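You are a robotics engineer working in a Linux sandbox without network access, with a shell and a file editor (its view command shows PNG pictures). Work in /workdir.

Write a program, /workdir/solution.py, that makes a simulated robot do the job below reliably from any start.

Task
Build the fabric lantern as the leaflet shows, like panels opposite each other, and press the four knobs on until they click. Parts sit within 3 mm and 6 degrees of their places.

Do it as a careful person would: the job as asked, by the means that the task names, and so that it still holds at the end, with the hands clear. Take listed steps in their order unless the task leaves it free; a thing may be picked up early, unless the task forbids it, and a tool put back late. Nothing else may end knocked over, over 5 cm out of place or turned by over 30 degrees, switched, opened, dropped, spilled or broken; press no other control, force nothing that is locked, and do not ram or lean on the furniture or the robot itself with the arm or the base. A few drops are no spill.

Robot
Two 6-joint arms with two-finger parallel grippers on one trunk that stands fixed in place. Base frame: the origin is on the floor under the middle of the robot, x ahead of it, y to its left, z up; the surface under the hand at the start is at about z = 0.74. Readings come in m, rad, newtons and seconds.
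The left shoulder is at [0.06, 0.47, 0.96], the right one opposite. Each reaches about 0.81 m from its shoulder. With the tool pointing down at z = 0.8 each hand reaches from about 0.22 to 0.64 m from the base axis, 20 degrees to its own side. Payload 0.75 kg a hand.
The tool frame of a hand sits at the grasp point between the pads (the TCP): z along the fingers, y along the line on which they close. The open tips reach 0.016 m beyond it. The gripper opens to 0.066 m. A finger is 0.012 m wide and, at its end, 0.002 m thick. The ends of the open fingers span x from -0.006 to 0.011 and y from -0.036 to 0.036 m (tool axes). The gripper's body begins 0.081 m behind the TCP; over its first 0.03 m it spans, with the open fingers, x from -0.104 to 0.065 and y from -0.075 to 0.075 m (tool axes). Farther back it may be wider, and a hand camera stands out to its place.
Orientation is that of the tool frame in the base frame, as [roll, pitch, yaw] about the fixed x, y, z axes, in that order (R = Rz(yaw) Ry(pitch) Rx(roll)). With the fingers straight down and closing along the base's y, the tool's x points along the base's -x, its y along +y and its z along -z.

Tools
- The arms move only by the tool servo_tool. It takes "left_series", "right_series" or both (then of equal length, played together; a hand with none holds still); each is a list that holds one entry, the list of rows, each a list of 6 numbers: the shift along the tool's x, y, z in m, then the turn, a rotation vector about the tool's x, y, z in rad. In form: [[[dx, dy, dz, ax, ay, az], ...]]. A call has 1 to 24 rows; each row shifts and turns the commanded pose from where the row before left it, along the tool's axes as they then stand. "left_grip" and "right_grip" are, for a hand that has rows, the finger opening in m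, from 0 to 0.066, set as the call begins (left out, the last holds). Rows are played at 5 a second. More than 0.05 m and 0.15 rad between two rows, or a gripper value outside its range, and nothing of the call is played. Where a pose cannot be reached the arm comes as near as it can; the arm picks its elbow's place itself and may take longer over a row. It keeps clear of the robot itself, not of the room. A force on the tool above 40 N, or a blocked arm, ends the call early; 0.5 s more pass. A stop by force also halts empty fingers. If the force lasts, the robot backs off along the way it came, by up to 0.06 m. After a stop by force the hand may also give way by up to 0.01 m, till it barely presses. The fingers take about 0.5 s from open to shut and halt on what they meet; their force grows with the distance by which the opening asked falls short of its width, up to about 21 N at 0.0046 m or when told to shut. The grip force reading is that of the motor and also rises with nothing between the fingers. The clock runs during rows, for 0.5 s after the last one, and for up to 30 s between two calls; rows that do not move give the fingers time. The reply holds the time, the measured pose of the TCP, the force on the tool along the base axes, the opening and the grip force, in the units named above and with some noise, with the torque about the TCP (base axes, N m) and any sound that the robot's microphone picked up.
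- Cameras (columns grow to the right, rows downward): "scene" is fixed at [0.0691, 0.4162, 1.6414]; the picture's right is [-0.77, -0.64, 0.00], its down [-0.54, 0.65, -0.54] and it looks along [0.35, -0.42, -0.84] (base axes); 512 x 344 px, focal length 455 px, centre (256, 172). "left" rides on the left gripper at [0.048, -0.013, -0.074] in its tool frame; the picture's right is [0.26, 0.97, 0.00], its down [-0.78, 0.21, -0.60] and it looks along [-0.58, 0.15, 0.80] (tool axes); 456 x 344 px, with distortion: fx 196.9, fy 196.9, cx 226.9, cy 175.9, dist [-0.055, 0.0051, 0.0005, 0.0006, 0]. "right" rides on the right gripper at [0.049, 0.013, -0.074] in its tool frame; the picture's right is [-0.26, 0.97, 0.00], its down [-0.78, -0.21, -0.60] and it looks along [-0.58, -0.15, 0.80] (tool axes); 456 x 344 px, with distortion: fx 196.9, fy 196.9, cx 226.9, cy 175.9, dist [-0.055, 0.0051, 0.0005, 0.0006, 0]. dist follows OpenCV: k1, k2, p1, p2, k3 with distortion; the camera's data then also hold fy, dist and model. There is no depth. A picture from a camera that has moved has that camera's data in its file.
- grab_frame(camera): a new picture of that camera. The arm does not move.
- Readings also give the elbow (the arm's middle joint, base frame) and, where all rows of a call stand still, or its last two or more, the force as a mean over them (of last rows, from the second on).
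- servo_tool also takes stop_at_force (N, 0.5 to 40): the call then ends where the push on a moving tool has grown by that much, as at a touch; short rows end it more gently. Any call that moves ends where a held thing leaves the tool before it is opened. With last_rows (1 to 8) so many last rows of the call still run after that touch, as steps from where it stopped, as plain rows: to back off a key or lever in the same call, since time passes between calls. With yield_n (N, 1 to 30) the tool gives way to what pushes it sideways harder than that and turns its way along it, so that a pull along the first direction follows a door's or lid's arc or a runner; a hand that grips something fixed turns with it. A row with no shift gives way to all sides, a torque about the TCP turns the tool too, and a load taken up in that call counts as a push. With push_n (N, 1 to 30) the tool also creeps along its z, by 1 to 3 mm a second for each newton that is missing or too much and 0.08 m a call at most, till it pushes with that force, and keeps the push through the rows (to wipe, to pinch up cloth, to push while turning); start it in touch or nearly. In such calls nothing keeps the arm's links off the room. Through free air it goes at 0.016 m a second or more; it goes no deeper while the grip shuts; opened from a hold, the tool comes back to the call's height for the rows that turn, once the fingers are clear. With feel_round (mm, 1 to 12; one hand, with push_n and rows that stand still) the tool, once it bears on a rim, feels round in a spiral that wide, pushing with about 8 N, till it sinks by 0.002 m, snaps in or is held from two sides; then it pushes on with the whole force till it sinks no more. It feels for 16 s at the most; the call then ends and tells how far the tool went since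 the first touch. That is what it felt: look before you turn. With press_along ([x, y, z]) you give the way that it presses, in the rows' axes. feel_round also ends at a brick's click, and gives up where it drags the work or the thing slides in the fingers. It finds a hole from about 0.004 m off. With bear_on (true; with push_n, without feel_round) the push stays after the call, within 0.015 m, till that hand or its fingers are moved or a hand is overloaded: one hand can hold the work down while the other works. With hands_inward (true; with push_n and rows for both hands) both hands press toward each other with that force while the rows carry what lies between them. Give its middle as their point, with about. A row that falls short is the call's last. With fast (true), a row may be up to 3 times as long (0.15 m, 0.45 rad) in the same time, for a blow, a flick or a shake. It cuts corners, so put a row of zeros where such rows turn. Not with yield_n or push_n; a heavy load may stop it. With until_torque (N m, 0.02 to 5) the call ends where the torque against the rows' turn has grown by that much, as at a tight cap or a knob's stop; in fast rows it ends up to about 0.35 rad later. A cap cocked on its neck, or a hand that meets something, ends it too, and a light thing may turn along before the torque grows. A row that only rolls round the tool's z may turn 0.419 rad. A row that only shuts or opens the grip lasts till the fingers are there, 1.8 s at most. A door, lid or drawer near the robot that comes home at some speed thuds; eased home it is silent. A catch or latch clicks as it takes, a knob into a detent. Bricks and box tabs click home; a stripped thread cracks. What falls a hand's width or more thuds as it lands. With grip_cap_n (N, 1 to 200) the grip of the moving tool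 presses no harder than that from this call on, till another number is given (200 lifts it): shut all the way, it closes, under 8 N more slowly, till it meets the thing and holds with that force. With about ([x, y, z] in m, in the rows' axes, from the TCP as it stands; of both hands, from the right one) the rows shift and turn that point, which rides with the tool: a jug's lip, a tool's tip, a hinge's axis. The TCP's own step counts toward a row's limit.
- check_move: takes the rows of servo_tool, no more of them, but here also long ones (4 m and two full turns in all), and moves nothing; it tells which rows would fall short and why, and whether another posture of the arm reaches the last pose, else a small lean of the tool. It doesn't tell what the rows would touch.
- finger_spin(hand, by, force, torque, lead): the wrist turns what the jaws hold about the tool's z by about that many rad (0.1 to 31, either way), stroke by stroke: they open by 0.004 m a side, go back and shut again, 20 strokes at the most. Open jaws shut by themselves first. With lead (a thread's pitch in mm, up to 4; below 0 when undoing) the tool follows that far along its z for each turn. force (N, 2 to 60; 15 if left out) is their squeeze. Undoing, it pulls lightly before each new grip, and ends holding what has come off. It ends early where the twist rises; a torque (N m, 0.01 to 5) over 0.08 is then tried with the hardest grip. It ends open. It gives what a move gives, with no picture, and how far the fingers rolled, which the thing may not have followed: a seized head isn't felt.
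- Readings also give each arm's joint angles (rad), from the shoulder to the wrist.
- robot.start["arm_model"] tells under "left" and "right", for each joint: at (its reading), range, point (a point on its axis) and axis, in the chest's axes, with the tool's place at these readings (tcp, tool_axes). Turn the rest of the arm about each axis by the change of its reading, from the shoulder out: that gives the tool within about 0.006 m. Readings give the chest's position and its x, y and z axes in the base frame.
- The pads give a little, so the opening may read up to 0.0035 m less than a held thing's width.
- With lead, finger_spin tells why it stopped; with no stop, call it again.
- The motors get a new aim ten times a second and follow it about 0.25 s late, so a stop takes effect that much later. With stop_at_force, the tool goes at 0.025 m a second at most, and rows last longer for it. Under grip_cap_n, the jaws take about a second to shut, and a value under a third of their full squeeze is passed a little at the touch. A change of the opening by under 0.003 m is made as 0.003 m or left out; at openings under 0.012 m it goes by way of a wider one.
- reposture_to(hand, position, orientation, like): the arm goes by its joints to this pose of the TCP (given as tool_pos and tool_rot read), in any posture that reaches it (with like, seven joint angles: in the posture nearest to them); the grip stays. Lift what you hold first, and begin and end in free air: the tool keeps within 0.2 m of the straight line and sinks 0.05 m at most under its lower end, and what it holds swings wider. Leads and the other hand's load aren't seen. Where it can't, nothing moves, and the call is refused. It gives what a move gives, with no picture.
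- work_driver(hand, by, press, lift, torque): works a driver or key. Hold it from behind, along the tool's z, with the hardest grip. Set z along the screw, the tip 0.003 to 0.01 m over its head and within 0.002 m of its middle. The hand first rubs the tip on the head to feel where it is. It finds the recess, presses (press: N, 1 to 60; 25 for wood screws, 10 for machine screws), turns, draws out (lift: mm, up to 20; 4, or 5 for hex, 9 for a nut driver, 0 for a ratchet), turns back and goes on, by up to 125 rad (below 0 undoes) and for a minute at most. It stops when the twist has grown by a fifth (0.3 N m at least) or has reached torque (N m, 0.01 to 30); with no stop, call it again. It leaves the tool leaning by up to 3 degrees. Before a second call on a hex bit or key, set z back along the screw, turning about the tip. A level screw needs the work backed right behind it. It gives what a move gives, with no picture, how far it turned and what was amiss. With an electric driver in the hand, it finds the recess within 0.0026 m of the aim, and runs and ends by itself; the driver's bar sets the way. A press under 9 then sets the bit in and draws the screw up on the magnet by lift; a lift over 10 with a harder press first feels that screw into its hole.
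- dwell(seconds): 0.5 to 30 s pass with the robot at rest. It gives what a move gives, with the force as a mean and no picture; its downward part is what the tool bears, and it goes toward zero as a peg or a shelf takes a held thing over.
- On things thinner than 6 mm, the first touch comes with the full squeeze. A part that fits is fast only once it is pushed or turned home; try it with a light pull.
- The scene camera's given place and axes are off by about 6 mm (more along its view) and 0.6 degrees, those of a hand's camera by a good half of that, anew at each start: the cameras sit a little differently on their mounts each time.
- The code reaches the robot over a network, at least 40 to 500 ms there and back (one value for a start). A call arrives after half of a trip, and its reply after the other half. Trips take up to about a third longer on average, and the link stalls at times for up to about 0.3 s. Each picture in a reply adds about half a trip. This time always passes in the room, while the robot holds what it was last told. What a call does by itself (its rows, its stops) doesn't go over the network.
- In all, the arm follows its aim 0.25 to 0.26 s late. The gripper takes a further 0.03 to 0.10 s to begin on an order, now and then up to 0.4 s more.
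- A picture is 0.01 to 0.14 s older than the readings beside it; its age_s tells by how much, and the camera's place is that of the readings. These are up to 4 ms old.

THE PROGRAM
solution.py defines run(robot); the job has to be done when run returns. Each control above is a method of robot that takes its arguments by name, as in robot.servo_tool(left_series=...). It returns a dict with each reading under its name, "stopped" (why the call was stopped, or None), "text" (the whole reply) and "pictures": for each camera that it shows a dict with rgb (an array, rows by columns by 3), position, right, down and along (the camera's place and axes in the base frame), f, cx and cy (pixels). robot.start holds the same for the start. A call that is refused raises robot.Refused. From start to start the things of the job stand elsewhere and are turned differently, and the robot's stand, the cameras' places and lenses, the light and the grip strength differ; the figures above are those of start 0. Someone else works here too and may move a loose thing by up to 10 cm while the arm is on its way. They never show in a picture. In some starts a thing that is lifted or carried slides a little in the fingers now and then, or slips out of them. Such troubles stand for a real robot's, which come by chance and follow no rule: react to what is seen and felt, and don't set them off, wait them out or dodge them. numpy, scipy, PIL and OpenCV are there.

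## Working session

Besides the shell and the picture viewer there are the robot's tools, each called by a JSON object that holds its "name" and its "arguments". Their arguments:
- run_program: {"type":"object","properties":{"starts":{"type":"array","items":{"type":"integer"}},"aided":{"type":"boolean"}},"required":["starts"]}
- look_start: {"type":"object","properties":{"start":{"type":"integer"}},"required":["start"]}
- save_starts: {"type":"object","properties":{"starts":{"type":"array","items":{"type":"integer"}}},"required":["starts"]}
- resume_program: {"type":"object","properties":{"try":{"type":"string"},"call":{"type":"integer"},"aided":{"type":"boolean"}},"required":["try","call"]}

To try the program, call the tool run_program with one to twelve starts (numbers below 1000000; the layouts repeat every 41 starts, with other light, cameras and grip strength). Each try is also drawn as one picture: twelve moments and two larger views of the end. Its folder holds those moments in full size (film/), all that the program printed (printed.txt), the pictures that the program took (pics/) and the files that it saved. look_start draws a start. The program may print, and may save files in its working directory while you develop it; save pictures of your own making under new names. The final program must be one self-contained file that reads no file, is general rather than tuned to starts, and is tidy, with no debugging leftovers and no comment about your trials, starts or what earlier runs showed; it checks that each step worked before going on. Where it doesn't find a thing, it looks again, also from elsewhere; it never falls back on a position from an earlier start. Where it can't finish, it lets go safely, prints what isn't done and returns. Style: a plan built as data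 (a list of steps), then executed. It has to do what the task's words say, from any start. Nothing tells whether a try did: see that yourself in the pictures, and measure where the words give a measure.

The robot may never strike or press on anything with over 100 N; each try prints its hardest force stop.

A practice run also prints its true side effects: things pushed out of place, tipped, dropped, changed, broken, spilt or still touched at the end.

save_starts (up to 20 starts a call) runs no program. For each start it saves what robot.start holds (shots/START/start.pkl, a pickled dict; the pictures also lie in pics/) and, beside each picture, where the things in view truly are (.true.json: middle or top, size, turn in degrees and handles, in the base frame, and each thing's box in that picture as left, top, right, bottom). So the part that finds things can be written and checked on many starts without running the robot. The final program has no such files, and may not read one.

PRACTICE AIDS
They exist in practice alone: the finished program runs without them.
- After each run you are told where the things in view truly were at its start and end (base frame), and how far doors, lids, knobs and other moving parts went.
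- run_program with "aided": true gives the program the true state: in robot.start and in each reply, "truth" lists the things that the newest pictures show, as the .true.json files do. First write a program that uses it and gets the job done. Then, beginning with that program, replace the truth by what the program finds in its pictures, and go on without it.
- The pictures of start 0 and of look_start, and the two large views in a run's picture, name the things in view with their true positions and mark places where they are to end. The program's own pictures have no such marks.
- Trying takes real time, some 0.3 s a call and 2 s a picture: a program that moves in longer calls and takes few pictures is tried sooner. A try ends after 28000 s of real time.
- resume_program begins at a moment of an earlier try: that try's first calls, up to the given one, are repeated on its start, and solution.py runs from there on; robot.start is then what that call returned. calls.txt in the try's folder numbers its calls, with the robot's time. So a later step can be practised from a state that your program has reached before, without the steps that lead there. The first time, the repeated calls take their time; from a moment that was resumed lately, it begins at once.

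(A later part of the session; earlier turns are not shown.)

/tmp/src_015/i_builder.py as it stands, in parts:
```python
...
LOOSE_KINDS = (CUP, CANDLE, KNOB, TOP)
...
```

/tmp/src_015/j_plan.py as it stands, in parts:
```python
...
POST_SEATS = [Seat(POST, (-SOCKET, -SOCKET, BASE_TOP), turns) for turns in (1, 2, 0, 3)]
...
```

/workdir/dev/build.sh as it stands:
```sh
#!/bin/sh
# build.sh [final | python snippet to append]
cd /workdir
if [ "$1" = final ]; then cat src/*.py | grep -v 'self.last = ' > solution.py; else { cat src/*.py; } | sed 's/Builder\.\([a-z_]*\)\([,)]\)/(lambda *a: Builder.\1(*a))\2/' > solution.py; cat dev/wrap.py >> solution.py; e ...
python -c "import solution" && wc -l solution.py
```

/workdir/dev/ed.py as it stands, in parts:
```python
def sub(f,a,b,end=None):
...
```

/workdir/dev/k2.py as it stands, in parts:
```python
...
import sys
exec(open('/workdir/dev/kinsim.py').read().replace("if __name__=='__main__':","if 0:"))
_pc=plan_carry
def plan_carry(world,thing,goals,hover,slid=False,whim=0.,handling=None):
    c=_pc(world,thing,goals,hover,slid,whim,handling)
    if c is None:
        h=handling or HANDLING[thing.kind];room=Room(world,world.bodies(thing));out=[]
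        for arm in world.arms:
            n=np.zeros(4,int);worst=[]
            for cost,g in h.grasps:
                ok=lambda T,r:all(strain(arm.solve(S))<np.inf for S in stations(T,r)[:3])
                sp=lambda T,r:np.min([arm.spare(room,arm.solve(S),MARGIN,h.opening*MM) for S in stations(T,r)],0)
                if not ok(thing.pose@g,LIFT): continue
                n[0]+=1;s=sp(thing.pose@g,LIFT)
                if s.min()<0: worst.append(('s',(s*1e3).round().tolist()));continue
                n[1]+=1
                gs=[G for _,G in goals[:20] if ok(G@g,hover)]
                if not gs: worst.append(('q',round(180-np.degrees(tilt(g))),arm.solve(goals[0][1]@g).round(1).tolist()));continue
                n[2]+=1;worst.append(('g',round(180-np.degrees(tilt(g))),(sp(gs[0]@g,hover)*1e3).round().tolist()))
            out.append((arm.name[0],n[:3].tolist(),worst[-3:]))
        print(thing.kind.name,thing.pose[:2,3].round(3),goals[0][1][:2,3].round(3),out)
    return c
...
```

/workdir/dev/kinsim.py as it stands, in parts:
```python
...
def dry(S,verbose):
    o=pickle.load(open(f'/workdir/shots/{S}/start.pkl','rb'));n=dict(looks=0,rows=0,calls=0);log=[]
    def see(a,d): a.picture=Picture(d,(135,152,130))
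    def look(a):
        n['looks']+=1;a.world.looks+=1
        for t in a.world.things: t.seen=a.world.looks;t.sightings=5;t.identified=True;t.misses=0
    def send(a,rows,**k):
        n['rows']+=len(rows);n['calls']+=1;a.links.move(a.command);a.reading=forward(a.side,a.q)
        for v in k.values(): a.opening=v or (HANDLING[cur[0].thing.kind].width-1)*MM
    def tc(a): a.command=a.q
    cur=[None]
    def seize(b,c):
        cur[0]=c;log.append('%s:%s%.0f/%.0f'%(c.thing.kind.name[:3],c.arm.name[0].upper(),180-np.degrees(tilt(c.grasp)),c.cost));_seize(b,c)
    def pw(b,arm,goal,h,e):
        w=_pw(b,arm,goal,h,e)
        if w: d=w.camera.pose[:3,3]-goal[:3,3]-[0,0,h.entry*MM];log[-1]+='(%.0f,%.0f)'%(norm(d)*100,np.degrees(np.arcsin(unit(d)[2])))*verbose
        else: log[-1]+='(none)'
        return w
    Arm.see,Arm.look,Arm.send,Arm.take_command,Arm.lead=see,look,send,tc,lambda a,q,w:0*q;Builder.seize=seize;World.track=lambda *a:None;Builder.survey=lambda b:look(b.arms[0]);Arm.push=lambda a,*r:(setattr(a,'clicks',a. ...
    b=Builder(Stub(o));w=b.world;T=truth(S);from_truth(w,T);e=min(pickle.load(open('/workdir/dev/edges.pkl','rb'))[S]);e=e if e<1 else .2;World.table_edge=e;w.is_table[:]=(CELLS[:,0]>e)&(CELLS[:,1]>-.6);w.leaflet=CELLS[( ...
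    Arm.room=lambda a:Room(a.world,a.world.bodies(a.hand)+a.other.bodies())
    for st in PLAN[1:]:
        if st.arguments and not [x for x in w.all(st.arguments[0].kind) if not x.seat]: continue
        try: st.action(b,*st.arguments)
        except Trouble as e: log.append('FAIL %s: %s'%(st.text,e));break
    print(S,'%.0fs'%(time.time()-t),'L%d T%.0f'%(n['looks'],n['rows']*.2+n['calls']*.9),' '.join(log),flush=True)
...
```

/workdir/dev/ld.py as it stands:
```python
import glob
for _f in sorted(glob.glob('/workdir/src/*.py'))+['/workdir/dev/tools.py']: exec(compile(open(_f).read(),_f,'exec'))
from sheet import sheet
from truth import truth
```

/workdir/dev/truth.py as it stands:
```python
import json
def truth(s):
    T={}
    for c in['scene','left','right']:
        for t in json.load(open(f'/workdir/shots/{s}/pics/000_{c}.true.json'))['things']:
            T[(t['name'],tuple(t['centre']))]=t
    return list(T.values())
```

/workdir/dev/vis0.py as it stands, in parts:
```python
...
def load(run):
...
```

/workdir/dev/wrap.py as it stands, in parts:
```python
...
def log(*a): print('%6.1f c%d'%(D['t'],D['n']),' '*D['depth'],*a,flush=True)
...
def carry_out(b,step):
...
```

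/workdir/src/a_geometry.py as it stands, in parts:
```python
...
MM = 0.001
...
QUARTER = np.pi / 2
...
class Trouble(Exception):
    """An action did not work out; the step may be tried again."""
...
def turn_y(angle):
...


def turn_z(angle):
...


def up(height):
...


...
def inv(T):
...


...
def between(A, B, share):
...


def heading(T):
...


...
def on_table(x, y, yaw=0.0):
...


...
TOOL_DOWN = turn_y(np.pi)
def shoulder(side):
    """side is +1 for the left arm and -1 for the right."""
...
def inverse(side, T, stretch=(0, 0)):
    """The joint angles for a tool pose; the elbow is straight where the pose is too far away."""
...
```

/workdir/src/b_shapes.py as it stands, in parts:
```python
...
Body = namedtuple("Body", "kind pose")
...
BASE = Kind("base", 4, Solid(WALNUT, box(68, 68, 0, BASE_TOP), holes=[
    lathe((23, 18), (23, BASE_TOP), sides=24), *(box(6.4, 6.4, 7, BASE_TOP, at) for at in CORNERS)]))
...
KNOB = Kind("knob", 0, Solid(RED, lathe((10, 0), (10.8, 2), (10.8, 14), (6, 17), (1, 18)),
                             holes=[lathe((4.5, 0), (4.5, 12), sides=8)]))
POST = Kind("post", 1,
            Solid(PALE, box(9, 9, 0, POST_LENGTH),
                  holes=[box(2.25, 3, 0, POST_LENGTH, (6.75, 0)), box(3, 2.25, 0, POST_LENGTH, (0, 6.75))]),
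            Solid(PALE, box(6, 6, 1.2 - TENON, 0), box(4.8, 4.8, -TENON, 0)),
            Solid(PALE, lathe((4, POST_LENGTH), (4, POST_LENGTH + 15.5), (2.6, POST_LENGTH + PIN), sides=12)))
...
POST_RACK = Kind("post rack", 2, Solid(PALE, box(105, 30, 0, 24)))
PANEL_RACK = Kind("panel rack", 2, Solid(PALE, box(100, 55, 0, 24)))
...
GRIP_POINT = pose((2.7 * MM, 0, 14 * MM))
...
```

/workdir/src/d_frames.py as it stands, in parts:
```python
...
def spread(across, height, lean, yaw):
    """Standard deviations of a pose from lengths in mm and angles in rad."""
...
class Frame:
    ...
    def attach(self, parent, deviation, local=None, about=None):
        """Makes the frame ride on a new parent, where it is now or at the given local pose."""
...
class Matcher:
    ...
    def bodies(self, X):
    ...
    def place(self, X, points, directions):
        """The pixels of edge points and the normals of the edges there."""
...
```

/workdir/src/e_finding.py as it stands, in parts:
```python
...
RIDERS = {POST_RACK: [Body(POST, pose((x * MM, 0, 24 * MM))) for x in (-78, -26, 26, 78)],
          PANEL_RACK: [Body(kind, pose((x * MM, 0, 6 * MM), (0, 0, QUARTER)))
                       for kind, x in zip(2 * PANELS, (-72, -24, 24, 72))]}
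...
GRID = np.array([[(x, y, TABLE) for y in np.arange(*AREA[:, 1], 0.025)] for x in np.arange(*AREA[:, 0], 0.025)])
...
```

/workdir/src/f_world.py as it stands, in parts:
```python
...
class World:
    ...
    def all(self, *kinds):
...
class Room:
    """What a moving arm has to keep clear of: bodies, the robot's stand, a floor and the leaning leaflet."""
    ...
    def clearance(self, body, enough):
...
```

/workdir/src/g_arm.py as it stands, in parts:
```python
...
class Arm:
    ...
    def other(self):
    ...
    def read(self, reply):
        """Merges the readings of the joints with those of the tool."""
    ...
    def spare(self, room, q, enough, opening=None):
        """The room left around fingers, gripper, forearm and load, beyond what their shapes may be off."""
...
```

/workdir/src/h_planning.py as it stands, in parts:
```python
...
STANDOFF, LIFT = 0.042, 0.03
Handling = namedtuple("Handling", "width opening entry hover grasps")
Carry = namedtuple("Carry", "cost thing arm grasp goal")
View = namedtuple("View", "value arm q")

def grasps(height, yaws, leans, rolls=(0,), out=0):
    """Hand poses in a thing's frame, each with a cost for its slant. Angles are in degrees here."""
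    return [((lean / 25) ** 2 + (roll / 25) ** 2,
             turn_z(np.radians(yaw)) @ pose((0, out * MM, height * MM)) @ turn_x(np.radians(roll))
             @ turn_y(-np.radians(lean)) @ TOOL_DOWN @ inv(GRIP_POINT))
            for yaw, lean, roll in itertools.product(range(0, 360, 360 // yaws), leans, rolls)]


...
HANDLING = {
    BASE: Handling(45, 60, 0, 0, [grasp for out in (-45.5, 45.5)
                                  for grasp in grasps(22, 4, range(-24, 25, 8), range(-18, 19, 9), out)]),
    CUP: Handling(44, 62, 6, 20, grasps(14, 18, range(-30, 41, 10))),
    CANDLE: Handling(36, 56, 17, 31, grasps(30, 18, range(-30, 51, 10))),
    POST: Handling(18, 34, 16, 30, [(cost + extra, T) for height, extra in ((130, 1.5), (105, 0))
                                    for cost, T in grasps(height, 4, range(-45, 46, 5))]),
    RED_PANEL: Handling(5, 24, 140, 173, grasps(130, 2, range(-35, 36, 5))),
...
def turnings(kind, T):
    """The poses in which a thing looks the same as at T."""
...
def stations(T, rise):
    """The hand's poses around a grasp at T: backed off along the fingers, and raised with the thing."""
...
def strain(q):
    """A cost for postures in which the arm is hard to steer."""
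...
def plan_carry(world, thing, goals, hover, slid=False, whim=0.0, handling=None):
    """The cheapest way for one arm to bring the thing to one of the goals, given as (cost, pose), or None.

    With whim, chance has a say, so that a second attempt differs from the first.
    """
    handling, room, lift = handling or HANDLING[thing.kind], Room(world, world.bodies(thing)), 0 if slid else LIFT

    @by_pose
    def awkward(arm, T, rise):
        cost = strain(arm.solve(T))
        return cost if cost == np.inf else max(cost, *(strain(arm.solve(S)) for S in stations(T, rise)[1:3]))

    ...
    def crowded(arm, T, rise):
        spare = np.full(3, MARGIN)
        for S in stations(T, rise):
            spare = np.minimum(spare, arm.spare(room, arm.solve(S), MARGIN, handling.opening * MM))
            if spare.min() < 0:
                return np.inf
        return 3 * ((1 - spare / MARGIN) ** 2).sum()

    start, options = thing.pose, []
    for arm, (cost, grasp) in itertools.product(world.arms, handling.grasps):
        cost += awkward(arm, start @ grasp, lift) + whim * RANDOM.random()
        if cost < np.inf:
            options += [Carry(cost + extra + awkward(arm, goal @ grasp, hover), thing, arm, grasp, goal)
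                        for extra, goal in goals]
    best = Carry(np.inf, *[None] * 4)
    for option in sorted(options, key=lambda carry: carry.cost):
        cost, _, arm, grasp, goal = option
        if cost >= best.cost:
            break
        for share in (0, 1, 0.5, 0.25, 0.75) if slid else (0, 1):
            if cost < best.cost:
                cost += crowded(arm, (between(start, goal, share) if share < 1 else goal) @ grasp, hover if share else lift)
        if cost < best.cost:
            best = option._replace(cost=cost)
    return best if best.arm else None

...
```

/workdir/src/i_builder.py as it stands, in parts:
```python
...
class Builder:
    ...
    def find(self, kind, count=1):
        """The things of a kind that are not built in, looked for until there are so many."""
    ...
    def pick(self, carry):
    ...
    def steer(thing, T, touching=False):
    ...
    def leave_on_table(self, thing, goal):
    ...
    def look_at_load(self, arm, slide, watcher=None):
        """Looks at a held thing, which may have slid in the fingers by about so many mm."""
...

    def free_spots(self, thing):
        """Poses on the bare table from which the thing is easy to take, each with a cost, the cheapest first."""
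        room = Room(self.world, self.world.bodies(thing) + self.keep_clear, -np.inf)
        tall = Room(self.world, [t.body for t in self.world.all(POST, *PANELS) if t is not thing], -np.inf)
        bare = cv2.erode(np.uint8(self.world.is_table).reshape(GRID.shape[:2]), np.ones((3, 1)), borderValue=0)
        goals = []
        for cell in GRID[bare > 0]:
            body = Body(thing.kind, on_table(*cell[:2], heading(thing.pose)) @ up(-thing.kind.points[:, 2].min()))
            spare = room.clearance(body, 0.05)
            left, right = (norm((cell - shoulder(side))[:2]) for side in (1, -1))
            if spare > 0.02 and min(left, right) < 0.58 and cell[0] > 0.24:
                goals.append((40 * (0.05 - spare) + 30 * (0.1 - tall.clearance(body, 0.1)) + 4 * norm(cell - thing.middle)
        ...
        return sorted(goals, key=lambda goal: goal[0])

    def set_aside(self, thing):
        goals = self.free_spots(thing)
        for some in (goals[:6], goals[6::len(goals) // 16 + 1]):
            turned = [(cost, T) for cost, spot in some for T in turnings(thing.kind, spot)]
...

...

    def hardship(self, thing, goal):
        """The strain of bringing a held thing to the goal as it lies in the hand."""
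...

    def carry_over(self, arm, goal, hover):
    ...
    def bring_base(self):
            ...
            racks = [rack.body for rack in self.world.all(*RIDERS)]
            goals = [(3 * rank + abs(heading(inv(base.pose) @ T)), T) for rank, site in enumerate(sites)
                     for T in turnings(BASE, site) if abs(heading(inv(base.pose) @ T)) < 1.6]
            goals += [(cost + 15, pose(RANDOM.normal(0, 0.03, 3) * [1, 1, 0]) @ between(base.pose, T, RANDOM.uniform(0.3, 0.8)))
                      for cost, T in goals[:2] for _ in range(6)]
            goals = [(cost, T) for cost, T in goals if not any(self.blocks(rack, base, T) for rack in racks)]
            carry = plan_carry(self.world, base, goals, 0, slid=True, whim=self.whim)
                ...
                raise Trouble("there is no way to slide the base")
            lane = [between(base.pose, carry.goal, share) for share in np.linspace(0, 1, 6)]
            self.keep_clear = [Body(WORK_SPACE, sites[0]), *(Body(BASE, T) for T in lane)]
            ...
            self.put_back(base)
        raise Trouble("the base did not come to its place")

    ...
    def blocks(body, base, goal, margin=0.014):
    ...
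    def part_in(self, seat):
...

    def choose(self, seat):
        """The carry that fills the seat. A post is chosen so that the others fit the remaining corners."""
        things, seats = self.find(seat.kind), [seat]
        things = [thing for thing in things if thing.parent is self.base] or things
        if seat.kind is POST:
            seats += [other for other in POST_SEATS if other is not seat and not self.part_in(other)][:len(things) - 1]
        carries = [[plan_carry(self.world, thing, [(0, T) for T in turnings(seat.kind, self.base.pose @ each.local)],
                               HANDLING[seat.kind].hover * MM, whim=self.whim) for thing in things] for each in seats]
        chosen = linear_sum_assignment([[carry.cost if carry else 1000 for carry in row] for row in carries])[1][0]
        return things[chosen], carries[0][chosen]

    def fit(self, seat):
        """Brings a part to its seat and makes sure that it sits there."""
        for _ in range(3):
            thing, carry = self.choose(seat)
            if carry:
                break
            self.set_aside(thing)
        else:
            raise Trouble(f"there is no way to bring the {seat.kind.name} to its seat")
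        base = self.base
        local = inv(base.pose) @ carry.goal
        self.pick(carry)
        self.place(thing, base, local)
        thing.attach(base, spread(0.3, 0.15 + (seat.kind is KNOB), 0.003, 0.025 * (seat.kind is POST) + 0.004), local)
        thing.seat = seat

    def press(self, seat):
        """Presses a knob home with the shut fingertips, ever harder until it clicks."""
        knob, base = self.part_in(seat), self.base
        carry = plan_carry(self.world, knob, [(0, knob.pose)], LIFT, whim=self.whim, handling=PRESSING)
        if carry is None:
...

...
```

```bash
cd /workdir; export OMP_NUM_THREADS=1; cat > /tmp/e.py <<'E'
exec(open('dev/ed.py').read())
sub(H,'grasps(height, 4, range(-45, 46, 5))','grasps(height, 4, range(-45, 81, 5))')
sub(H,'            if spare.min() < 0:\n','            if spare.min() < -1.5 * whim * MM:\n')
sub(H,'With whim, chance has a say, so that a second attempt differs from the first.','With whim, chance has a say and less room will do, so that a second attempt differs from the first.')
sub(I,'    def choose(self, seat):','''    def choose(self, seat):
        """The carry that fills the seat. A post is chosen so that the others fit the remaining corners."""
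        things, seats, turns = self.find(seat.kind), [seat], [(0, T) for T in turnings(seat.kind, np.eye(4))]
        things = [thing for thing in things if thing.parent is self.base] or things
        if seat.kind is POST:
            seats += [other for other in POST_SEATS if other is not seat and not self.part_in(other)][:len(things) - 1]
            turns += [(30 + 15 * abs(k), turn_z(k * QUARTER)) for k in (-1, 1, 2)]
        carries = [[plan_carry(self.world, thing, [(cost, self.base.pose @ each.local @ T) for cost, T in turns],
                               HANDLING[seat.kind].hover * MM, whim=self.whim) for thing in things] for each in seats]
        chosen = linear_sum_assignment([[carry.cost if carry else 1000 for carry in row] for row in carries])[1][0]
        return things[chosen], carries[0][chosen]

    def fit(self, seat):
        """Brings a part to its seat. A post that arrives turned wrongly is grasped anew and turned."""
        for _ in range(4):
            thing, carry = self.choose(seat)
            if carry is None:
                self.set_aside(thing)
                continue
            base = self.base
            local = inv(base.pose) @ carry.goal
            self.pick(carry)
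            self.place(thing, base, local)
            thing.attach(base, spread(0.3, 0.15 + (seat.kind is KNOB), 0.003, 0.025 * (seat.kind is POST) + 0.004), local)
            if seat.kind is not POST or abs(heading(inv(seat.local) @ local)) < 0.1:
                thing.seat = seat
                return
        raise Trouble(f"there is no way to bring the {seat.kind.name} to its seat")

''','    def press(self')
sub(I,'''        goals = self.free_spots(thing)
        for some in''','''        goals = self.free_spots(thing) if thing.kind in LOOSE_KINDS else []
        for some in''')
s=open('dev/kinsim.py').read()
s=s.replace("""        try: st.action(b,*st.arguments)
        except Trouble as e: log.append('FAIL %s: %s'%(st.text,e));break""","""        if e:=carry_out(b,st): log.append('FAIL %s: %s'%(st.text,e));break""")
open('dev/kinsim.py','w').write(s)
E
python /tmp/e.py; cat dev/ed.py; (python dev/kinsim.py 23 9 > /tmp/k1 2>&1 &  python dev/kinsim.py 26 21 > /tmp/k2 2>&1; wait); cat /tmp/k1 /tmp/k2 | sed 's/([0-9,-]*)//g'; cat dev/wrap.py
```

```text
def sub(f,a,b,end=None):
    f='/workdir/'+f;s=open(f).read();assert s.count(a)==1,(s.count(a),a);i=s.index(a);j=(len(s) if end=='EOF' else s.index(end,i+1)) if end else i+len(a)
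    open(f,'w').write(s[:i]+b+s[j:])
A,B,C,D,E,F,G,H,I,J=['src/'+n+'.py' for n in 'a_geometry b_shapes c_picture d_frames e_finding f_world g_arm h_planning i_builder j_plan'.split()]
stand post 4 in its socket: there is no way to move the post
stand post 4 in its socket: there is no way to move the post
stand post 4 in its socket: there is no way to move the post
stand post 4 in its socket: there is no way to move the post
23 31s L53 T268 can:R0/1 kno:R0/4 kno:R0/5 bas:L8/1 cup:R10/4 can:R0/1 pos:L40/5 pos:L30/5 pos:L15/3 FAIL stand post 4 in its socket: there is no way to move the post
set the cup into the base: there is no way to move the cup
set the cup into the base: there is no way to move the cup
lay the top frame on the pins: the left arm has no free way
9 40s L109 T618 bas:R0/1 cup:R10/9 can:L10/2 pos:L25/3 pos:L25/2 pos:L5/1 pos:L5/0 red:R0/0 red:R10/1 cre:R0/0 cre:R20/2 top:L25/2 top:L24/2 kno:L8/2 PR0 kno:R24/5 PR0 kno:L32/10
stand post 4 in its socket: there is no way to move the post
stand post 4 in its socket: there is no way to move the post
stand post 4 in its socket: there is no way to move the post
stand post 4 in its socket: there is no way to move the post
26 16s L45 T212 kno:R0/4 bas:L8/4 cup:R0/2 can:R20/2 pos:L40/5 pos:L25/3 pos:L30/3 FAIL stand post 4 in its socket: there is no way to move the post
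stand post 4 in its socket: there is no way to move the post
stand post 4 in its socket: there is no way to move the post
stand post 4 in its socket: there is no way to move the post
stand post 4 in its socket: there is no way to move the post
21 23s L52 T268 kno:R0/5 kno:R16/7 bas:R8/1 cup:R10/4 can:R0/1 kno:R8/4 pos:L35/5 pos:L25/3 pos:L30/3 FAIL stand post 4 in its socket: there is no way to move the post


# ==== dev wrapper ====
import pickle,sys,time,os,traceback
np.set_printoptions(suppress=True,linewidth=220,precision=1)
D=dict(t=0,n=0,depth=0,rec=[],b=None,pic=0,moves=[],truth=[]);FITS=[]
def log(*a): print('%6.1f c%d'%(D['t'],D['n']),' '*D['depth'],*a,flush=True)
def strip(o): return {k:({h:{a:b for a,b in d.items() if a!='rgb'} for h,d in v.items()} if k=='pictures' and v else v) for k,v in o.items()}
class Rec:
    def __init__(s,robot): s.r=robot;s.start=robot.start;s.Refused=robot.Refused;D['rec'].append(('start',{},robot.start))
    def __getattr__(s,n):
        def f(**k):
            o=getattr(s.r,n)(**k);D['n']+=1;D['t']=o.get('t',D['t']);D['rec'].append((n,k,strip(o)));D['last']=o
            if o.get('truth'): D['truth']=o['truth']
            for line in o['text'].split('\n'):
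                if any(x in line.lower() for x in('click','thud','sound','out of reach','stopped','heard','microphone','left the')): log('TEXT',line[:260])
            if o.get('stopped'): log('STOPPED',o['stopped'])
            return o
        return f
def short(x):
    if isinstance(x,Thing): return x.kind.name+str((x.middle*1e3).round())
    if isinstance(x,Carry): return '%s %s cost %.1f lean %.0f goal %s'%(short(x.thing),x.arm.name,x.cost,180-np.degrees(tilt(x.grasp)),(x.goal[:3,3]*1e3).round())
    if isinstance(x,(Arm,Kind)): return x.name
    if isinstance(x,Seat): return x.kind.name+str(x.local[:3,3]*1e3)
    if isinstance(x,(int,float,str,bool)): return str(x)
    return ''
def trace(c,*names):
    for n in names:
        if not hasattr(c,n): continue
        def mk(n,f,static):
            def g(*a,**k):
                log('>'+n,*[short(x) for x in a]);D['depth']+=1
                try: return f(*a,**k)
                finally: D['depth']-=1
            return staticmethod(g) if static else g
        setattr(c,n,mk(n,getattr(c,n),isinstance(c.__dict__[n],staticmethod)))
def after(c,n):
    def deco(h):
        f=getattr(c,n)
        setattr(c,n,lambda *a,**k:h(f,*a,**k))
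    return deco
def offs():
    if 'ins' not in D: return ''
    th,base,local=D['ins'];return 'OFF %s'%(twist_of(inv(base.pose@local)@th.pose)*1e3)
@after(Builder,'__init__')
def _(f,s,*a): D['b']=s;f(s,*a)
@after(Builder,'insert')
def _(f,s,th,base,local,*a,**k): D['ins']=th,base,local;return f(s,th,base,local,*a,**k)
@after(Builder,'place')
def _(f,s,*a):
    try: return f(s,*a)
    finally: D.pop('ins',0)
@after(Matcher,'refine')
def _(f,s,*a):
    m=f(s,*a);s.all.append((m,s.last));return m
@after(Matcher,'fit')
def _(f,s,*a,**k):
    s.all=[];m=f(s,*a,**k)
    if m: o,ok=next(l for x,l in s.all if x is m);FITS.append((s.kind,m,o,ok*o.weights.sum()/o.weights>.6,s.picture.project(apply(m.pose,o.points))))
    return m
def overlay(rgb,fits,s=2):
    im=cv2.resize((255*(rgb[...,::-1]/255.)**.75).astype('u1'),None,fx=s,fy=s,interpolation=cv2.INTER_CUBIC)
    for k,m,o,f,px in fits:
        for u,ok,mat in zip(px,f,o.materials):
            cv2.circle(im,tuple(int(round(x)) for x in((u+.5)*s-.5)),1,((255,255,0) if mat==LIGHT else (0,255,0)) if ok else (255,0,255),-1)
        cv2.putText(im,'%s %.2f'%(k.name[:3],m.quality),tuple(int(x) for x in px.mean(0)*s),0,.45,(0,255,255))
    return im
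@after(World,'track')
def _(f,s,arm,p,th):
    n=len(FITS);f(s,arm,p,th)
    if FITS[n:]:
        best=max(FITS[n:],key=lambda x:x[1].quality);D['shown'].append(best)
        D['q'].append('%s%s%s:%s'%('*'*bool(th.holder),th.kind.name[:3] if 'rack' not in th.kind.name else 'RK','' if th.seen==s.looks else '!','/'.join('%.0f'%(100*x[1].quality) for x in FITS[n:])))
@after(World,'admit')
def _(f,s,*a):
    n=len(s.things);r=f(s,*a)
    if r: log('FOUND',short(s.things[n]),'tilt %.0f'%np.degrees(tilt(s.things[n].pose)));D['shown'].append(FITS[-1])
    return r
@after(Arm,'see')
def _(f,s,d):
    FITS.clear();D['q']=[];D['shown']=[];f(s,d)
    log('look',s.name[0],offs(),' '.join(D['q']))
    if not D.get('quiet'): cv2.imwrite('o%04d%s.jpg'%(D['n'],s.name[0]),overlay(d['rgb'],D['shown']),[1,88])
@after(Builder,'look_at_load')
def _(f,s,*a):
    f(s,*a)
    if 'ins' in D: log('again',offs(),*D['q'][-2:])
@after(Arm,'send')
def _(f,s,rows,**k):
    q0=s.q
    try: f(s,rows,**k)
    finally:
        o=D['last'];log('move',s.name[0],len(rows),(s.hand.pose@GRIP_POINT)[:3,3]*1e3,'F',np.array(o[s.name+'_wrist_force']),'open %.1f'%(s.opening*1e3),offs() if s.held else '')
@after(Arm,'drive')
def _(f,s,corners,pace,learning):
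    st=([s.q]+list(corners))[-2];f(s,corners,pace,learning)
    D['moves'].append((s.side,st,corners[-1],s.command,s.q,learning==0,pace,s.held and s.held.kind.name,D['n'],s.way,learning))
trace(Builder,'scan','examine','survey','seize','let_go','set_aside','put_back','carry_over','bring_base','clear_work_space','fit','insert','press','withdraw','post_watcher')
trace(Arm,'park','push','take_command','drop');trace(World,'forget')
def shared():
    S={k:v for k,v in globals().items() if isinstance(v,(Kind,type)) and getattr(v,'__module__',None)==Kind.__module__}
    S.update({'seat %s %s'%(a.kind.name,(a.local.round(3)+0.).tolist()):a for st in ALL for a in st.arguments if isinstance(a,Seat)});return S
def dump(b,name):
    ids={id(v):k for k,v in shared().items()};ids[id(b.world.templates)]='templates'
    class P(pickle.Pickler):
        def persistent_id(s,o):
            if isinstance(o,Rec): return 'robot'
            if isinstance(o,np.ndarray) and o.dtype==np.float32 and o.size>1e5: return 'none'
            return ids.get(id(o))
    P(open(name,'wb')).dump(b)
def undump(name,robot):
    S=shared();S.update(robot=robot,none=None,templates=World().templates)
    class U(pickle.Unpickler):
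        def persistent_load(s,k): return S[k]
    D['b']=U(open(name,'rb')).load();return D['b']
ALL=list(PLAN);_co=carry_out
def carry_out(b,step):
    log('=====',step.text);dump(b,'ck%d.pkl'%D['n']);return _co(b,step)
def resume(runname,call,first,last=None):
    i=lambda t:next(k for k,s in enumerate(ALL) if t in s.text)
    PLAN[:]=ALL[i(first):i(last)+1]+ALL[-1:] if last else ALL[i(first):]
    def init(s,r): s.__dict__=undump('/workdir/runs/%s/ck%d.pkl'%(runname,call),r).__dict__;D['b']=s;D['n']=call
    Builder.__init__=init
_run=run
def run(robot):
    out=sys.stdout;sys.stdout=open('log.txt','w');t=time.time()
    try: _run(Rec(robot))
    except Exception: traceback.print_exc(file=sys.stdout)
    finally:
        log('real %.0f cpu %.0f'%(time.time()-t,time.process_time()));pickle.dump((D['rec'],D['moves']),open('rec2.pkl','wb'));sys.stdout=out
```

```bash
cd /workdir; export OMP_NUM_THREADS=1; sed -i 's/def _(f,s,corners,pace,learning):/def _(f,s,corners,pace,learning,**k):/; s/f(s,corners,pace,learning)$/f(s,corners,pace,learning,**k)/' dev/wrap.py; cat > /tmp/a.py <<'E'
exec(open('/workdir/dev/ld.py').read())
for p,yaw in(((.622,.059),12),((.623,.035),-3)):
  for h in (105,130):
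    for y in (yaw,yaw-90):
      for lean in range(40,91,10):
        T=on_table(*p,np.radians(y))@up(.024+h*MM)@turn_y(-np.radians(lean))@TOOL_DOWN@inv(GRIP_POINT)
        qs=[inverse(1,S) for S in stations(T,LIFT)[:3]]
        if qs[0][2]>.3:print(p,h,y,lean,qs[0].round(2),[round(strain(q),1) for q in qs])
E
python /tmp/a.py; python dev/k2.py 26 | grep "0.62 0.04" | tail -1
```

```text
(0.622, 0.059) 105 12 50 [ 0.83  1.19  0.41 -0.81  1.16  1.23] [inf, inf, np.float64(3.1)]
(0.622, 0.059) 105 12 60 [ 0.87  1.12  0.65 -1.08  1.04  1.5 ] [np.float64(4.2), np.float64(4.3), np.float64(3.1)]
(0.622, 0.059) 105 12 70 [ 0.89  1.13  0.75 -1.34  1.04  1.73] [np.float64(4.8), np.float64(4.6), np.float64(4.3)]
(0.622, 0.059) 105 12 80 [ 0.91  1.17  0.78 -1.57  1.09  1.91] [np.float64(6.1), np.float64(5.8), np.float64(5.8)]
(0.622, 0.059) 105 12 90 [ 0.91  1.25  0.75 -1.77  1.16  2.04] [inf, inf, np.float64(7.1)]
(0.622, 0.059) 105 -78 50 [ 0.45  1.05  0.69  0.83  0.97 -1.25] [np.float64(2.8), np.float64(3.0), np.float64(1.9)]
(0.622, 0.059) 105 -78 60 [ 0.42  1.01  0.86  1.14  0.89 -1.54] [np.float64(3.2), np.float64(3.0), np.float64(3.2)]
(0.622, 0.059) 105 -78 70 [ 0.39  1.03  0.95  1.44  0.9  -1.82] [np.float64(4.8), np.float64(4.5), np.float64(5.0)]
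(0.622, 0.059) 105 -78 80 [ 0.38  1.08  0.98  1.69  0.97 -2.04] [np.float64(6.5), np.float64(6.3), np.float64(6.7)]
(0.622, 0.059) 105 -78 90 [ 0.37  1.16  0.96  1.9   1.08 -2.2 ] [np.float64(8.1), np.float64(8.0), np.float64(8.2)]
(0.622, 0.059) 130 12 50 [ 0.83  1.2   0.31 -0.78  1.22  1.16] [inf, inf, np.float64(3.6)]
(0.622, 0.059) 130 12 60 [ 0.87  1.08  0.63 -1.05  1.07  1.45] [np.float64(4.2), inf, np.float64(3.1)]
(0.622, 0.059) 130 12 70 [ 0.89  1.08  0.75 -1.32  1.05  1.68] [np.float64(4.6), np.float64(4.5), np.float64(4.2)]
(0.622, 0.059) 130 12 80 [ 0.91  1.12  0.8  -1.55  1.09  1.88] [np.float64(5.9), np.float64(5.6), np.float64(5.6)]
(0.622, 0.059) 130 12 90 [ 0.91  1.19  0.79 -1.76  1.16  2.02] [inf, np.float64(7.1), np.float64(7.0)]
(0.622, 0.059) 130 -78 50 [ 0.45  1.02  0.65  0.8   1.01 -1.2 ] [np.float64(3.0), inf, np.float64(1.9)]
(0.622, 0.059) 130 -78 60 [ 0.42  0.98  0.85  1.1   0.91 -1.49] [np.float64(3.0), np.float64(2.9), np.float64(3.0)]
(0.622, 0.059) 130 -78 70 [ 0.39  0.98  0.95  1.4   0.9  -1.77] [np.float64(4.5), np.float64(4.2), np.float64(4.7)]
(0.622, 0.059) 130 -78 80 [ 0.38  1.03  0.99  1.67  0.97 -2.  ] [np.float64(6.3), np.float64(6.1), np.float64(6.5)]
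(0.622, 0.059) 130 -78 90 [ 0.37  1.1   0.99  1.88  1.07 -2.16] [np.float64(8.0), np.float64(7.8), np.float64(8.0)]
(0.623, 0.035) 105 -3 50 [ 0.82  1.05  0.69 -0.77  0.86  1.12] [np.float64(2.5), np.float64(2.8), np.float64(1.7)]
(0.623, 0.035) 105 -3 60 [ 0.84  1.    0.88 -1.14  0.75  1.47] [np.float64(3.0), np.float64(2.8), np.float64(3.3)]
(0.623, 0.035) 105 -3 70 [ 0.86  1.01  0.99 -1.51  0.75  1.83] [np.float64(5.2), np.float64(4.8), np.float64(5.6)]
(0.623, 0.035) 105 -3 80 [ 0.88  1.06  1.03 -1.81  0.84  2.11] [np.float64(7.4), np.float64(7.1), np.float64(7.7)]
(0.623, 0.035) 105 -3 90 [ 0.88  1.13  1.01 -2.03  0.97  2.29] [inf, inf, inf]
(0.623, 0.035) 130 -3 50 [ 0.82  1.02  0.65 -0.74  0.9   1.06] [np.float64(2.7), inf, np.float64(1.6)]
(0.623, 0.035) 130 -3 60 [ 0.84  0.96  0.87 -1.09  0.77  1.41] [np.float64(2.8), np.float64(2.6), np.float64(3.1)]
(0.623, 0.035) 130 -3 70 [ 0.86  0.96  0.99 -1.46  0.75  1.77] [np.float64(4.9), np.float64(4.4), np.float64(5.3)]
(0.623, 0.035) 130 -3 80 [ 0.88  1.    1.04 -1.78  0.83  2.06] [np.float64(7.1), np.float64(6.7), np.float64(7.5)]
(0.623, 0.035) 130 -3 90 [ 0.88  1.07  1.04 -2.01  0.95  2.25] [inf, inf, inf]
post [0.62 0.04] [0.35 0.02] [('l', [13, 13, 13], [('g', 70, [9.0, -26.0, 15.0]), ('g', 75, [8.0, -26.0, 15.0]), ('g', 80, [8.0, -26.0, -1.0])]), ('r', [0, 0, 0], [])]Traceback (most recent call last):
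  File "/workdir/dev/k2.py", line 24, in <module>
    dry(int(sys.argv[1]),False)
    ~~~^^^^^^^^^^^^^^^^^^^^^^^^
  File "<string>", line 26, in dry
  File "/workdir/src/j_plan.py", line 32, in carry_out
    step.action(builder, *step.arguments)
    ~~~~~~~~~~~^^^^^^^^^^^^^^^^^^^^^^^^^^
  File "/workdir/src/i_builder.py", line 288, in fit
    self.set_aside(thing)
    ~~~~~~~~~~~~~~^^^^^^^
  File "/workdir/src/i_builder.py", line 176, in set_aside
    if carry := plan_carry(self.world, thing, turned, LIFT, whim=self.whim):
                ~~~~~~~~~~^^^^^^^^^^^^^^^^^^^^^^^^^^^^^^^^^^^^^^^^^^^^^^^^^
  File "/workdir/dev/k2.py", line 19, in plan_carry
    if not gs: worst.append(('q',round(180-np.degrees(tilt(g))),arm.solve(goals[0][1]@g).round(1).tolist()));continue
                                                                          ~~~~~^^^
IndexError: list index out of range
```

```bash
cd /workdir; export OMP_NUM_THREADS=1; python - <<'E'
import pickle
o=pickle.load(open('shots/0/start.pkl','rb'))
m=o['arm_model']['left']
print(m.keys() if isinstance(m,dict) else type(m))
for j in (m['joints'] if 'joints' in m else []): print(j['at'],j['range'])
E
grep -n "home" src/*.py dev/rp.py | cut -c1-170; grep -v "^ *[0-9.]* c[0-9]* *\(move\|look\|again\)" runs/021_start5/log.txt | tail -40 | head -20 | cut -c1-200
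```

```text
dict_keys(['at', 'range', 'point', 'axis', 'slides', 'tcp', 'tool_axes'])
src/d_frames.py:54:        self.seat = self.home = None
src/f_world.py:146:            self.add(rider, thing, local, spread(1.2, 0.3, 0.004, 0.02) + lean).home = thing, local
src/i_builder.py:196:        if thing.home:
src/i_builder.py:197:            (rack, place), thing.home = thing.home, None
src/i_builder.py:200:            thing.home = rack, place
src/i_builder.py:301:        """Presses a knob home with the shut fingertips, ever harder until it clicks."""
1104.2 c539   >scan 
lay the top frame on the pins: no top frame was found
1111.9 c542  >fit  top frame[  0.   0. 164.]
1111.9 c542   >scan 
1116.5 c544   >scan 
1126.2 c547   >scan 
1129.5 c549   >scan 
1134.5 c551   >scan 
1138.2 c553   >scan 
1144.9 c555   >scan 
1156.1 c558   >scan 
1161.0 c560   >scan 
1165.7 c562   >scan 
1172.0 c564   >scan 
1176.2 c566   >scan 
1179.1 c568   >scan 
1182.6 c570   >scan 
1186.2 c572   >scan 
1189.7 c574   >scan 
1193.6 c576   >scan 
```

```bash
cd /workdir; export OMP_NUM_THREADS=1; cat > /tmp/e.py <<'E'
exec(open('dev/ed.py').read())
sub(D,'self.seat = self.home = None','self.seat = None')
sub(F,'+ lean).home = thing, local','+ lean)')
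sub(H,'Carry = namedtuple("Carry", "cost thing arm grasp goal")','Goal = namedtuple("Goal", "cost pose host", defaults=[None])\nCarry = namedtuple("Carry", "cost thing arm grasp goal")')
sub(H,'def plan_carry(','''def plan_carry(world, thing, goals, hover, slid=False, whim=0.0, handling=None, start=None):
    """The cheapest way for one arm to bring the thing from where it is, or from start, to one of the goals; or None.
''','\n    With whim')
sub(H,'    start, options = thing.pose, []','    start, options = thing.pose if start is None else start, []')
sub(H,'''            options += [Carry(cost + extra + awkward(arm, goal @ grasp, hover), thing, arm, grasp, goal)
                        for extra, goal in goals]''','''            options += [Carry(cost + goal.cost + awkward(arm, goal.pose @ grasp, hover), thing, arm, grasp, goal)
                        for goal in goals]''')
sub(H,'        cost, _, arm, grasp, goal = option\n','        cost, _, arm, grasp, (_, goal, _) = option\n')
sub(I,'    def free_spots(self','''    def berths(self, thing):
        """The free holes or slots in which a post or a panel can stand."""
        rack = POST_RACK if thing.kind is POST else PANEL_RACK
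        places = [(host, T) for host in self.world.all(rack) for _, T in RIDERS[rack]]
        places += [(self.base, seat.local) for seat in POST_SEATS if thing.kind is POST]
        taken = [other.pose for other in self.world.all(POST, *PANELS) if other is not thing]
        return [Goal(0, host.pose @ T @ turn_z(k * QUARTER), host) for host, T in places for k in range(0, 4, thing.kind.folds)
                if all(norm((host.pose @ T - other)[:2, 3]) > 0.02 for other in taken)]

    def free_spots(self, thing):
        """Places on the bare table from which the thing is easy to take: the best few and some others."""
        room = Room(self.world, self.world.bodies(thing) + self.keep_clear, -np.inf)
        tall = Room(self.world, [t.body for t in self.world.all(POST, *PANELS) if t is not thing], -np.inf)
        bare = cv2.erode(np.uint8(self.world.is_table).reshape(GRID.shape[:2]), np.ones((3, 1)), borderValue=0)
        spots = []
        for cell in GRID[bare > 0]:
            body = Body(thing.kind, on_table(*cell[:2], heading(thing.pose)))
            spare = room.clearance(body, 0.05)
            left, right = (norm((cell - shoulder(side))[:2]) for side in (1, -1))
            if spare > 0.02 and min(left, right) < 0.58 and cell[0] > 0.24:
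                spots.append(Goal(40 * (0.05 - spare) + 30 * (0.1 - tall.clearance(body, 0.1)) + 4 * norm(cell - thing.middle)
                                  + 10 * max(min(left, right) - 0.5, 0) + 2 * (right > 0.58), body.pose))
        spots.sort(key=lambda spot: spot.cost)
        return [Goal(cost, T) for cost, spot, _ in spots[:6] + spots[6::len(spots) // 12 + 1] for T in turnings(thing.kind, spot)]

    def resting_places(self, thing):
        return self.free_spots(thing) if thing.kind in LOOSE_KINDS else self.berths(thing)

    def set_aside(self, thing, seat=None):
        """Moves a thing out of the way or, given its seat, to where it can be grasped for that seat."""
        goals = self.resting_places(thing)
        while carry := plan_carry(self.world, thing, goals, LIFT, whim=self.whim):
            if seat is None or self.plan_fit(thing, seat, carry.goal.pose):
                self.pick(carry)
                return self.set_down(thing, carry.goal)
            goals = [goal for goal in goals if not any(np.allclose(goal.pose, T) for T in turnings(thing.kind, carry.goal.pose))]
        raise Trouble(f"there is no way to move the {thing.kind.name}")

    def set_down(self, thing, goal):
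        if goal.host:
            return self.place(thing, goal.host, inv(goal.host.pose) @ goal.pose)
        self.carry_over(thing.holder, goal.pose, LIFT)
        self.look_at_load(thing.holder, 2)
        self.steer(thing, up(5 * MM) @ goal.pose)
        self.steer(thing, up(-2 * MM) @ goal.pose, touching=True)
        self.leave_on_table(thing, goal.pose)

    def put_back(self, thing):
        """Returns a held thing to a rack or to the table."""
        if thing.kind is BASE:
            return self.leave_on_table(thing, on_table(0, 0, heading(thing.pose)))
        others = Room(self.world, self.world.bodies(thing))
        rise = next(h for h in itertools.count(0.01, 0.01) if others.clearance(Body(thing.kind, up(h) @ thing.pose), 1) > 0.015)
        self.steer(thing, up(rise) @ thing.pose, touching=True)
        self.set_down(thing, min(self.resting_places(thing), key=lambda goal: goal.cost + self.hardship(thing, goal.pose)))

''','    def hardship(')
sub(I,'''            goals = [(3 * rank + abs(heading(inv(base.pose) @ T)), T) for''','''            goals = [Goal(3 * rank + abs(heading(inv(base.pose) @ T)), T) for''')
sub(I,'''            goals += [(cost + 15,''','''            goals += [Goal(cost + 15,''')
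sub(I,'for cost, T in goals[:2] for _ in range(6)]','for cost, T, _ in 6 * goals[:2]]')
sub(I,'goals = [(cost, T) for cost, T in goals if not any(self.blocks(rack, base, T) for rack in racks)]','goals = [goal for goal in goals if not any(self.blocks(rack, base, goal.pose) for rack in racks)]')
s=open(I).read();i=s.index('            lane = [between(base.pose, carry.goal');j=s.index('        raise Trouble("the base did not')
s=s[:i]+'            goal = carry.goal.pose\n'+s[i:j].replace('carry.goal','goal')+s[j:];open(I,'w').write(s)
sub(I,'    def choose(self, seat):','''    def plan_fit(self, thing, seat, start=None):
        goals = [Goal(0, T, self.base) for T in turnings(seat.kind, self.base.pose @ seat.local)]
        return plan_carry(self.world, thing, goals, HANDLING[seat.kind].hover * MM, whim=self.whim, start=start)

    def choose(self, seat):
        """The part for a seat and its carry. A post is chosen so that the others fit the remaining corners."""
        things, seats = self.find(seat.kind), [seat]
        things = [thing for thing in things if thing.parent is self.base] or things
        if seat.kind is POST:
            seats += [other for other in POST_SEATS if other is not seat and not self.part_in(other)][:len(things) - 1]
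        carries = [[self.plan_fit(thing, each) for thing in things] for each in seats]
        chosen = linear_sum_assignment([[carry.cost if carry else 1000 for carry in row] for row in carries])[1][0]
        return things[chosen], carries[0][chosen]

    def fit(self, seat):
        """Brings a part to its seat and makes sure that it sits there."""
        for _ in range(3):
            thing, carry = self.choose(seat)
            if carry:
                break
            self.set_aside(thing, seat)
        else:
            raise Trouble(f"there is no way to bring the {seat.kind.name} to its seat")
        base = self.base
        local = inv(base.pose) @ carry.goal.pose
        self.pick(carry)
        self.place(thing, base, local)
        thing.attach(base, spread(0.3, 0.15 + (seat.kind is KNOB), 0.003, 0.025 * (seat.kind is POST) + 0.004), local)
        thing.seat = seat

''','    def press(self')
sub(I,'[(0, knob.pose)]','[Goal(0, knob.pose)]')
sub('dev/wrap.py','(x.goal[:3,3]*1e3)','(x.goal.pose[:3,3]*1e3)')
E
python /tmp/e.py; cat > /tmp/e.py <<'E'
exec(open('dev/ed.py').read())
# goals ride on their host
sub(H,'Goal = namedtuple("Goal", "cost pose host", defaults=[None])\n','')
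sub(H,'def grasps(height','''class Goal(namedtuple("Goal", "cost local host", defaults=[None])):
    """A place for a thing: in a host's frame, or in the robot's where there is none."""

    @property
    def pose(self):
        return self.host.pose @ self.local if self.host else self.local


def grasps(height''')
sub(H,'        cost, _, arm, grasp, (_, goal, _) = option\n','        cost, arm, grasp, goal = option.cost, option.arm, option.grasp, option.goal.pose\n')
sub(I,'Goal(0, host.pose @ T @ turn_z(k * QUARTER), host)','Goal(0, T @ turn_z(k * QUARTER), host)')
sub(I,'self.place(thing, goal.host, inv(goal.host.pose) @ goal.pose)','self.place(thing, goal.host, goal.local)')
sub(I,'goals = [Goal(0, T, self.base) for T in turnings(seat.kind, self.base.pose @ seat.local)]','goals = [Goal(0, T, self.base) for T in turnings(seat.kind, seat.local)]')
sub(I,'''        base = self.base
        local = inv(base.pose) @ carry.goal.pose
        self.pick(carry)
''','''        _, local, base = carry.goal
        self.pick(carry)
''')
E
python /tmp/e.py; (python dev/kinsim.py 23  > /tmp/k1 2>&1 &  python dev/kinsim.py 26 21 > /tmp/k2 2>&1; wait); cat /tmp/k1 /tmp/k2 | sed 's/([0-9,-]*)//g'
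```

```text
23 57s L133 T736 can:R0/1 kno:R0/4 kno:R0/5 bas:L8/1 cup:R10/4 can:R0/1 pos:L40/5 pos:L30/5 pos:L15/3 pos:L50/9 pos:L35/5 red:R0/0 red:R10/1 cre:R0/0 cre:R20/2 top:L24/2 kno:R0/2 PR0 kno:R0/2 PR0 kno:R16/3 PR0 kno:L8/3
26 41s L125 T674 kno:R0/4 bas:L8/4 cup:R0/2 can:R20/2 pos:L40/5 pos:L25/3 pos:L30/3 pos:L50/9 pos:L30/6 red:R5/0 red:R15/1 cre:R0/0 cre:R25/4 top:L19/1 kno:R0/2 PR0 kno:R8/3 PR0 kno:L24/5 PR6 kno:L8/3
21 54s L132 T748 kno:R0/5 kno:R16/7 bas:R8/1 cup:R10/4 can:R0/1 kno:R8/4 pos:L35/5 pos:L25/3 pos:L30/3 pos:L50/9 pos:L35/8 red:R0/0 red:R10/0 cre:R0/0 cre:R15/1 top:L19/1 kno:R0/2 PR0 kno:R0/2 PR0 kno:R0/2 PR0 kno:L8/3
```

```bash
cd /workdir; dev/build.sh ''; python -m pyflakes solution.py 2>/dev/null | head; python -c "import ast;ast.parse(open('solution.py').read())"
```

```text
2070 solution.py
```

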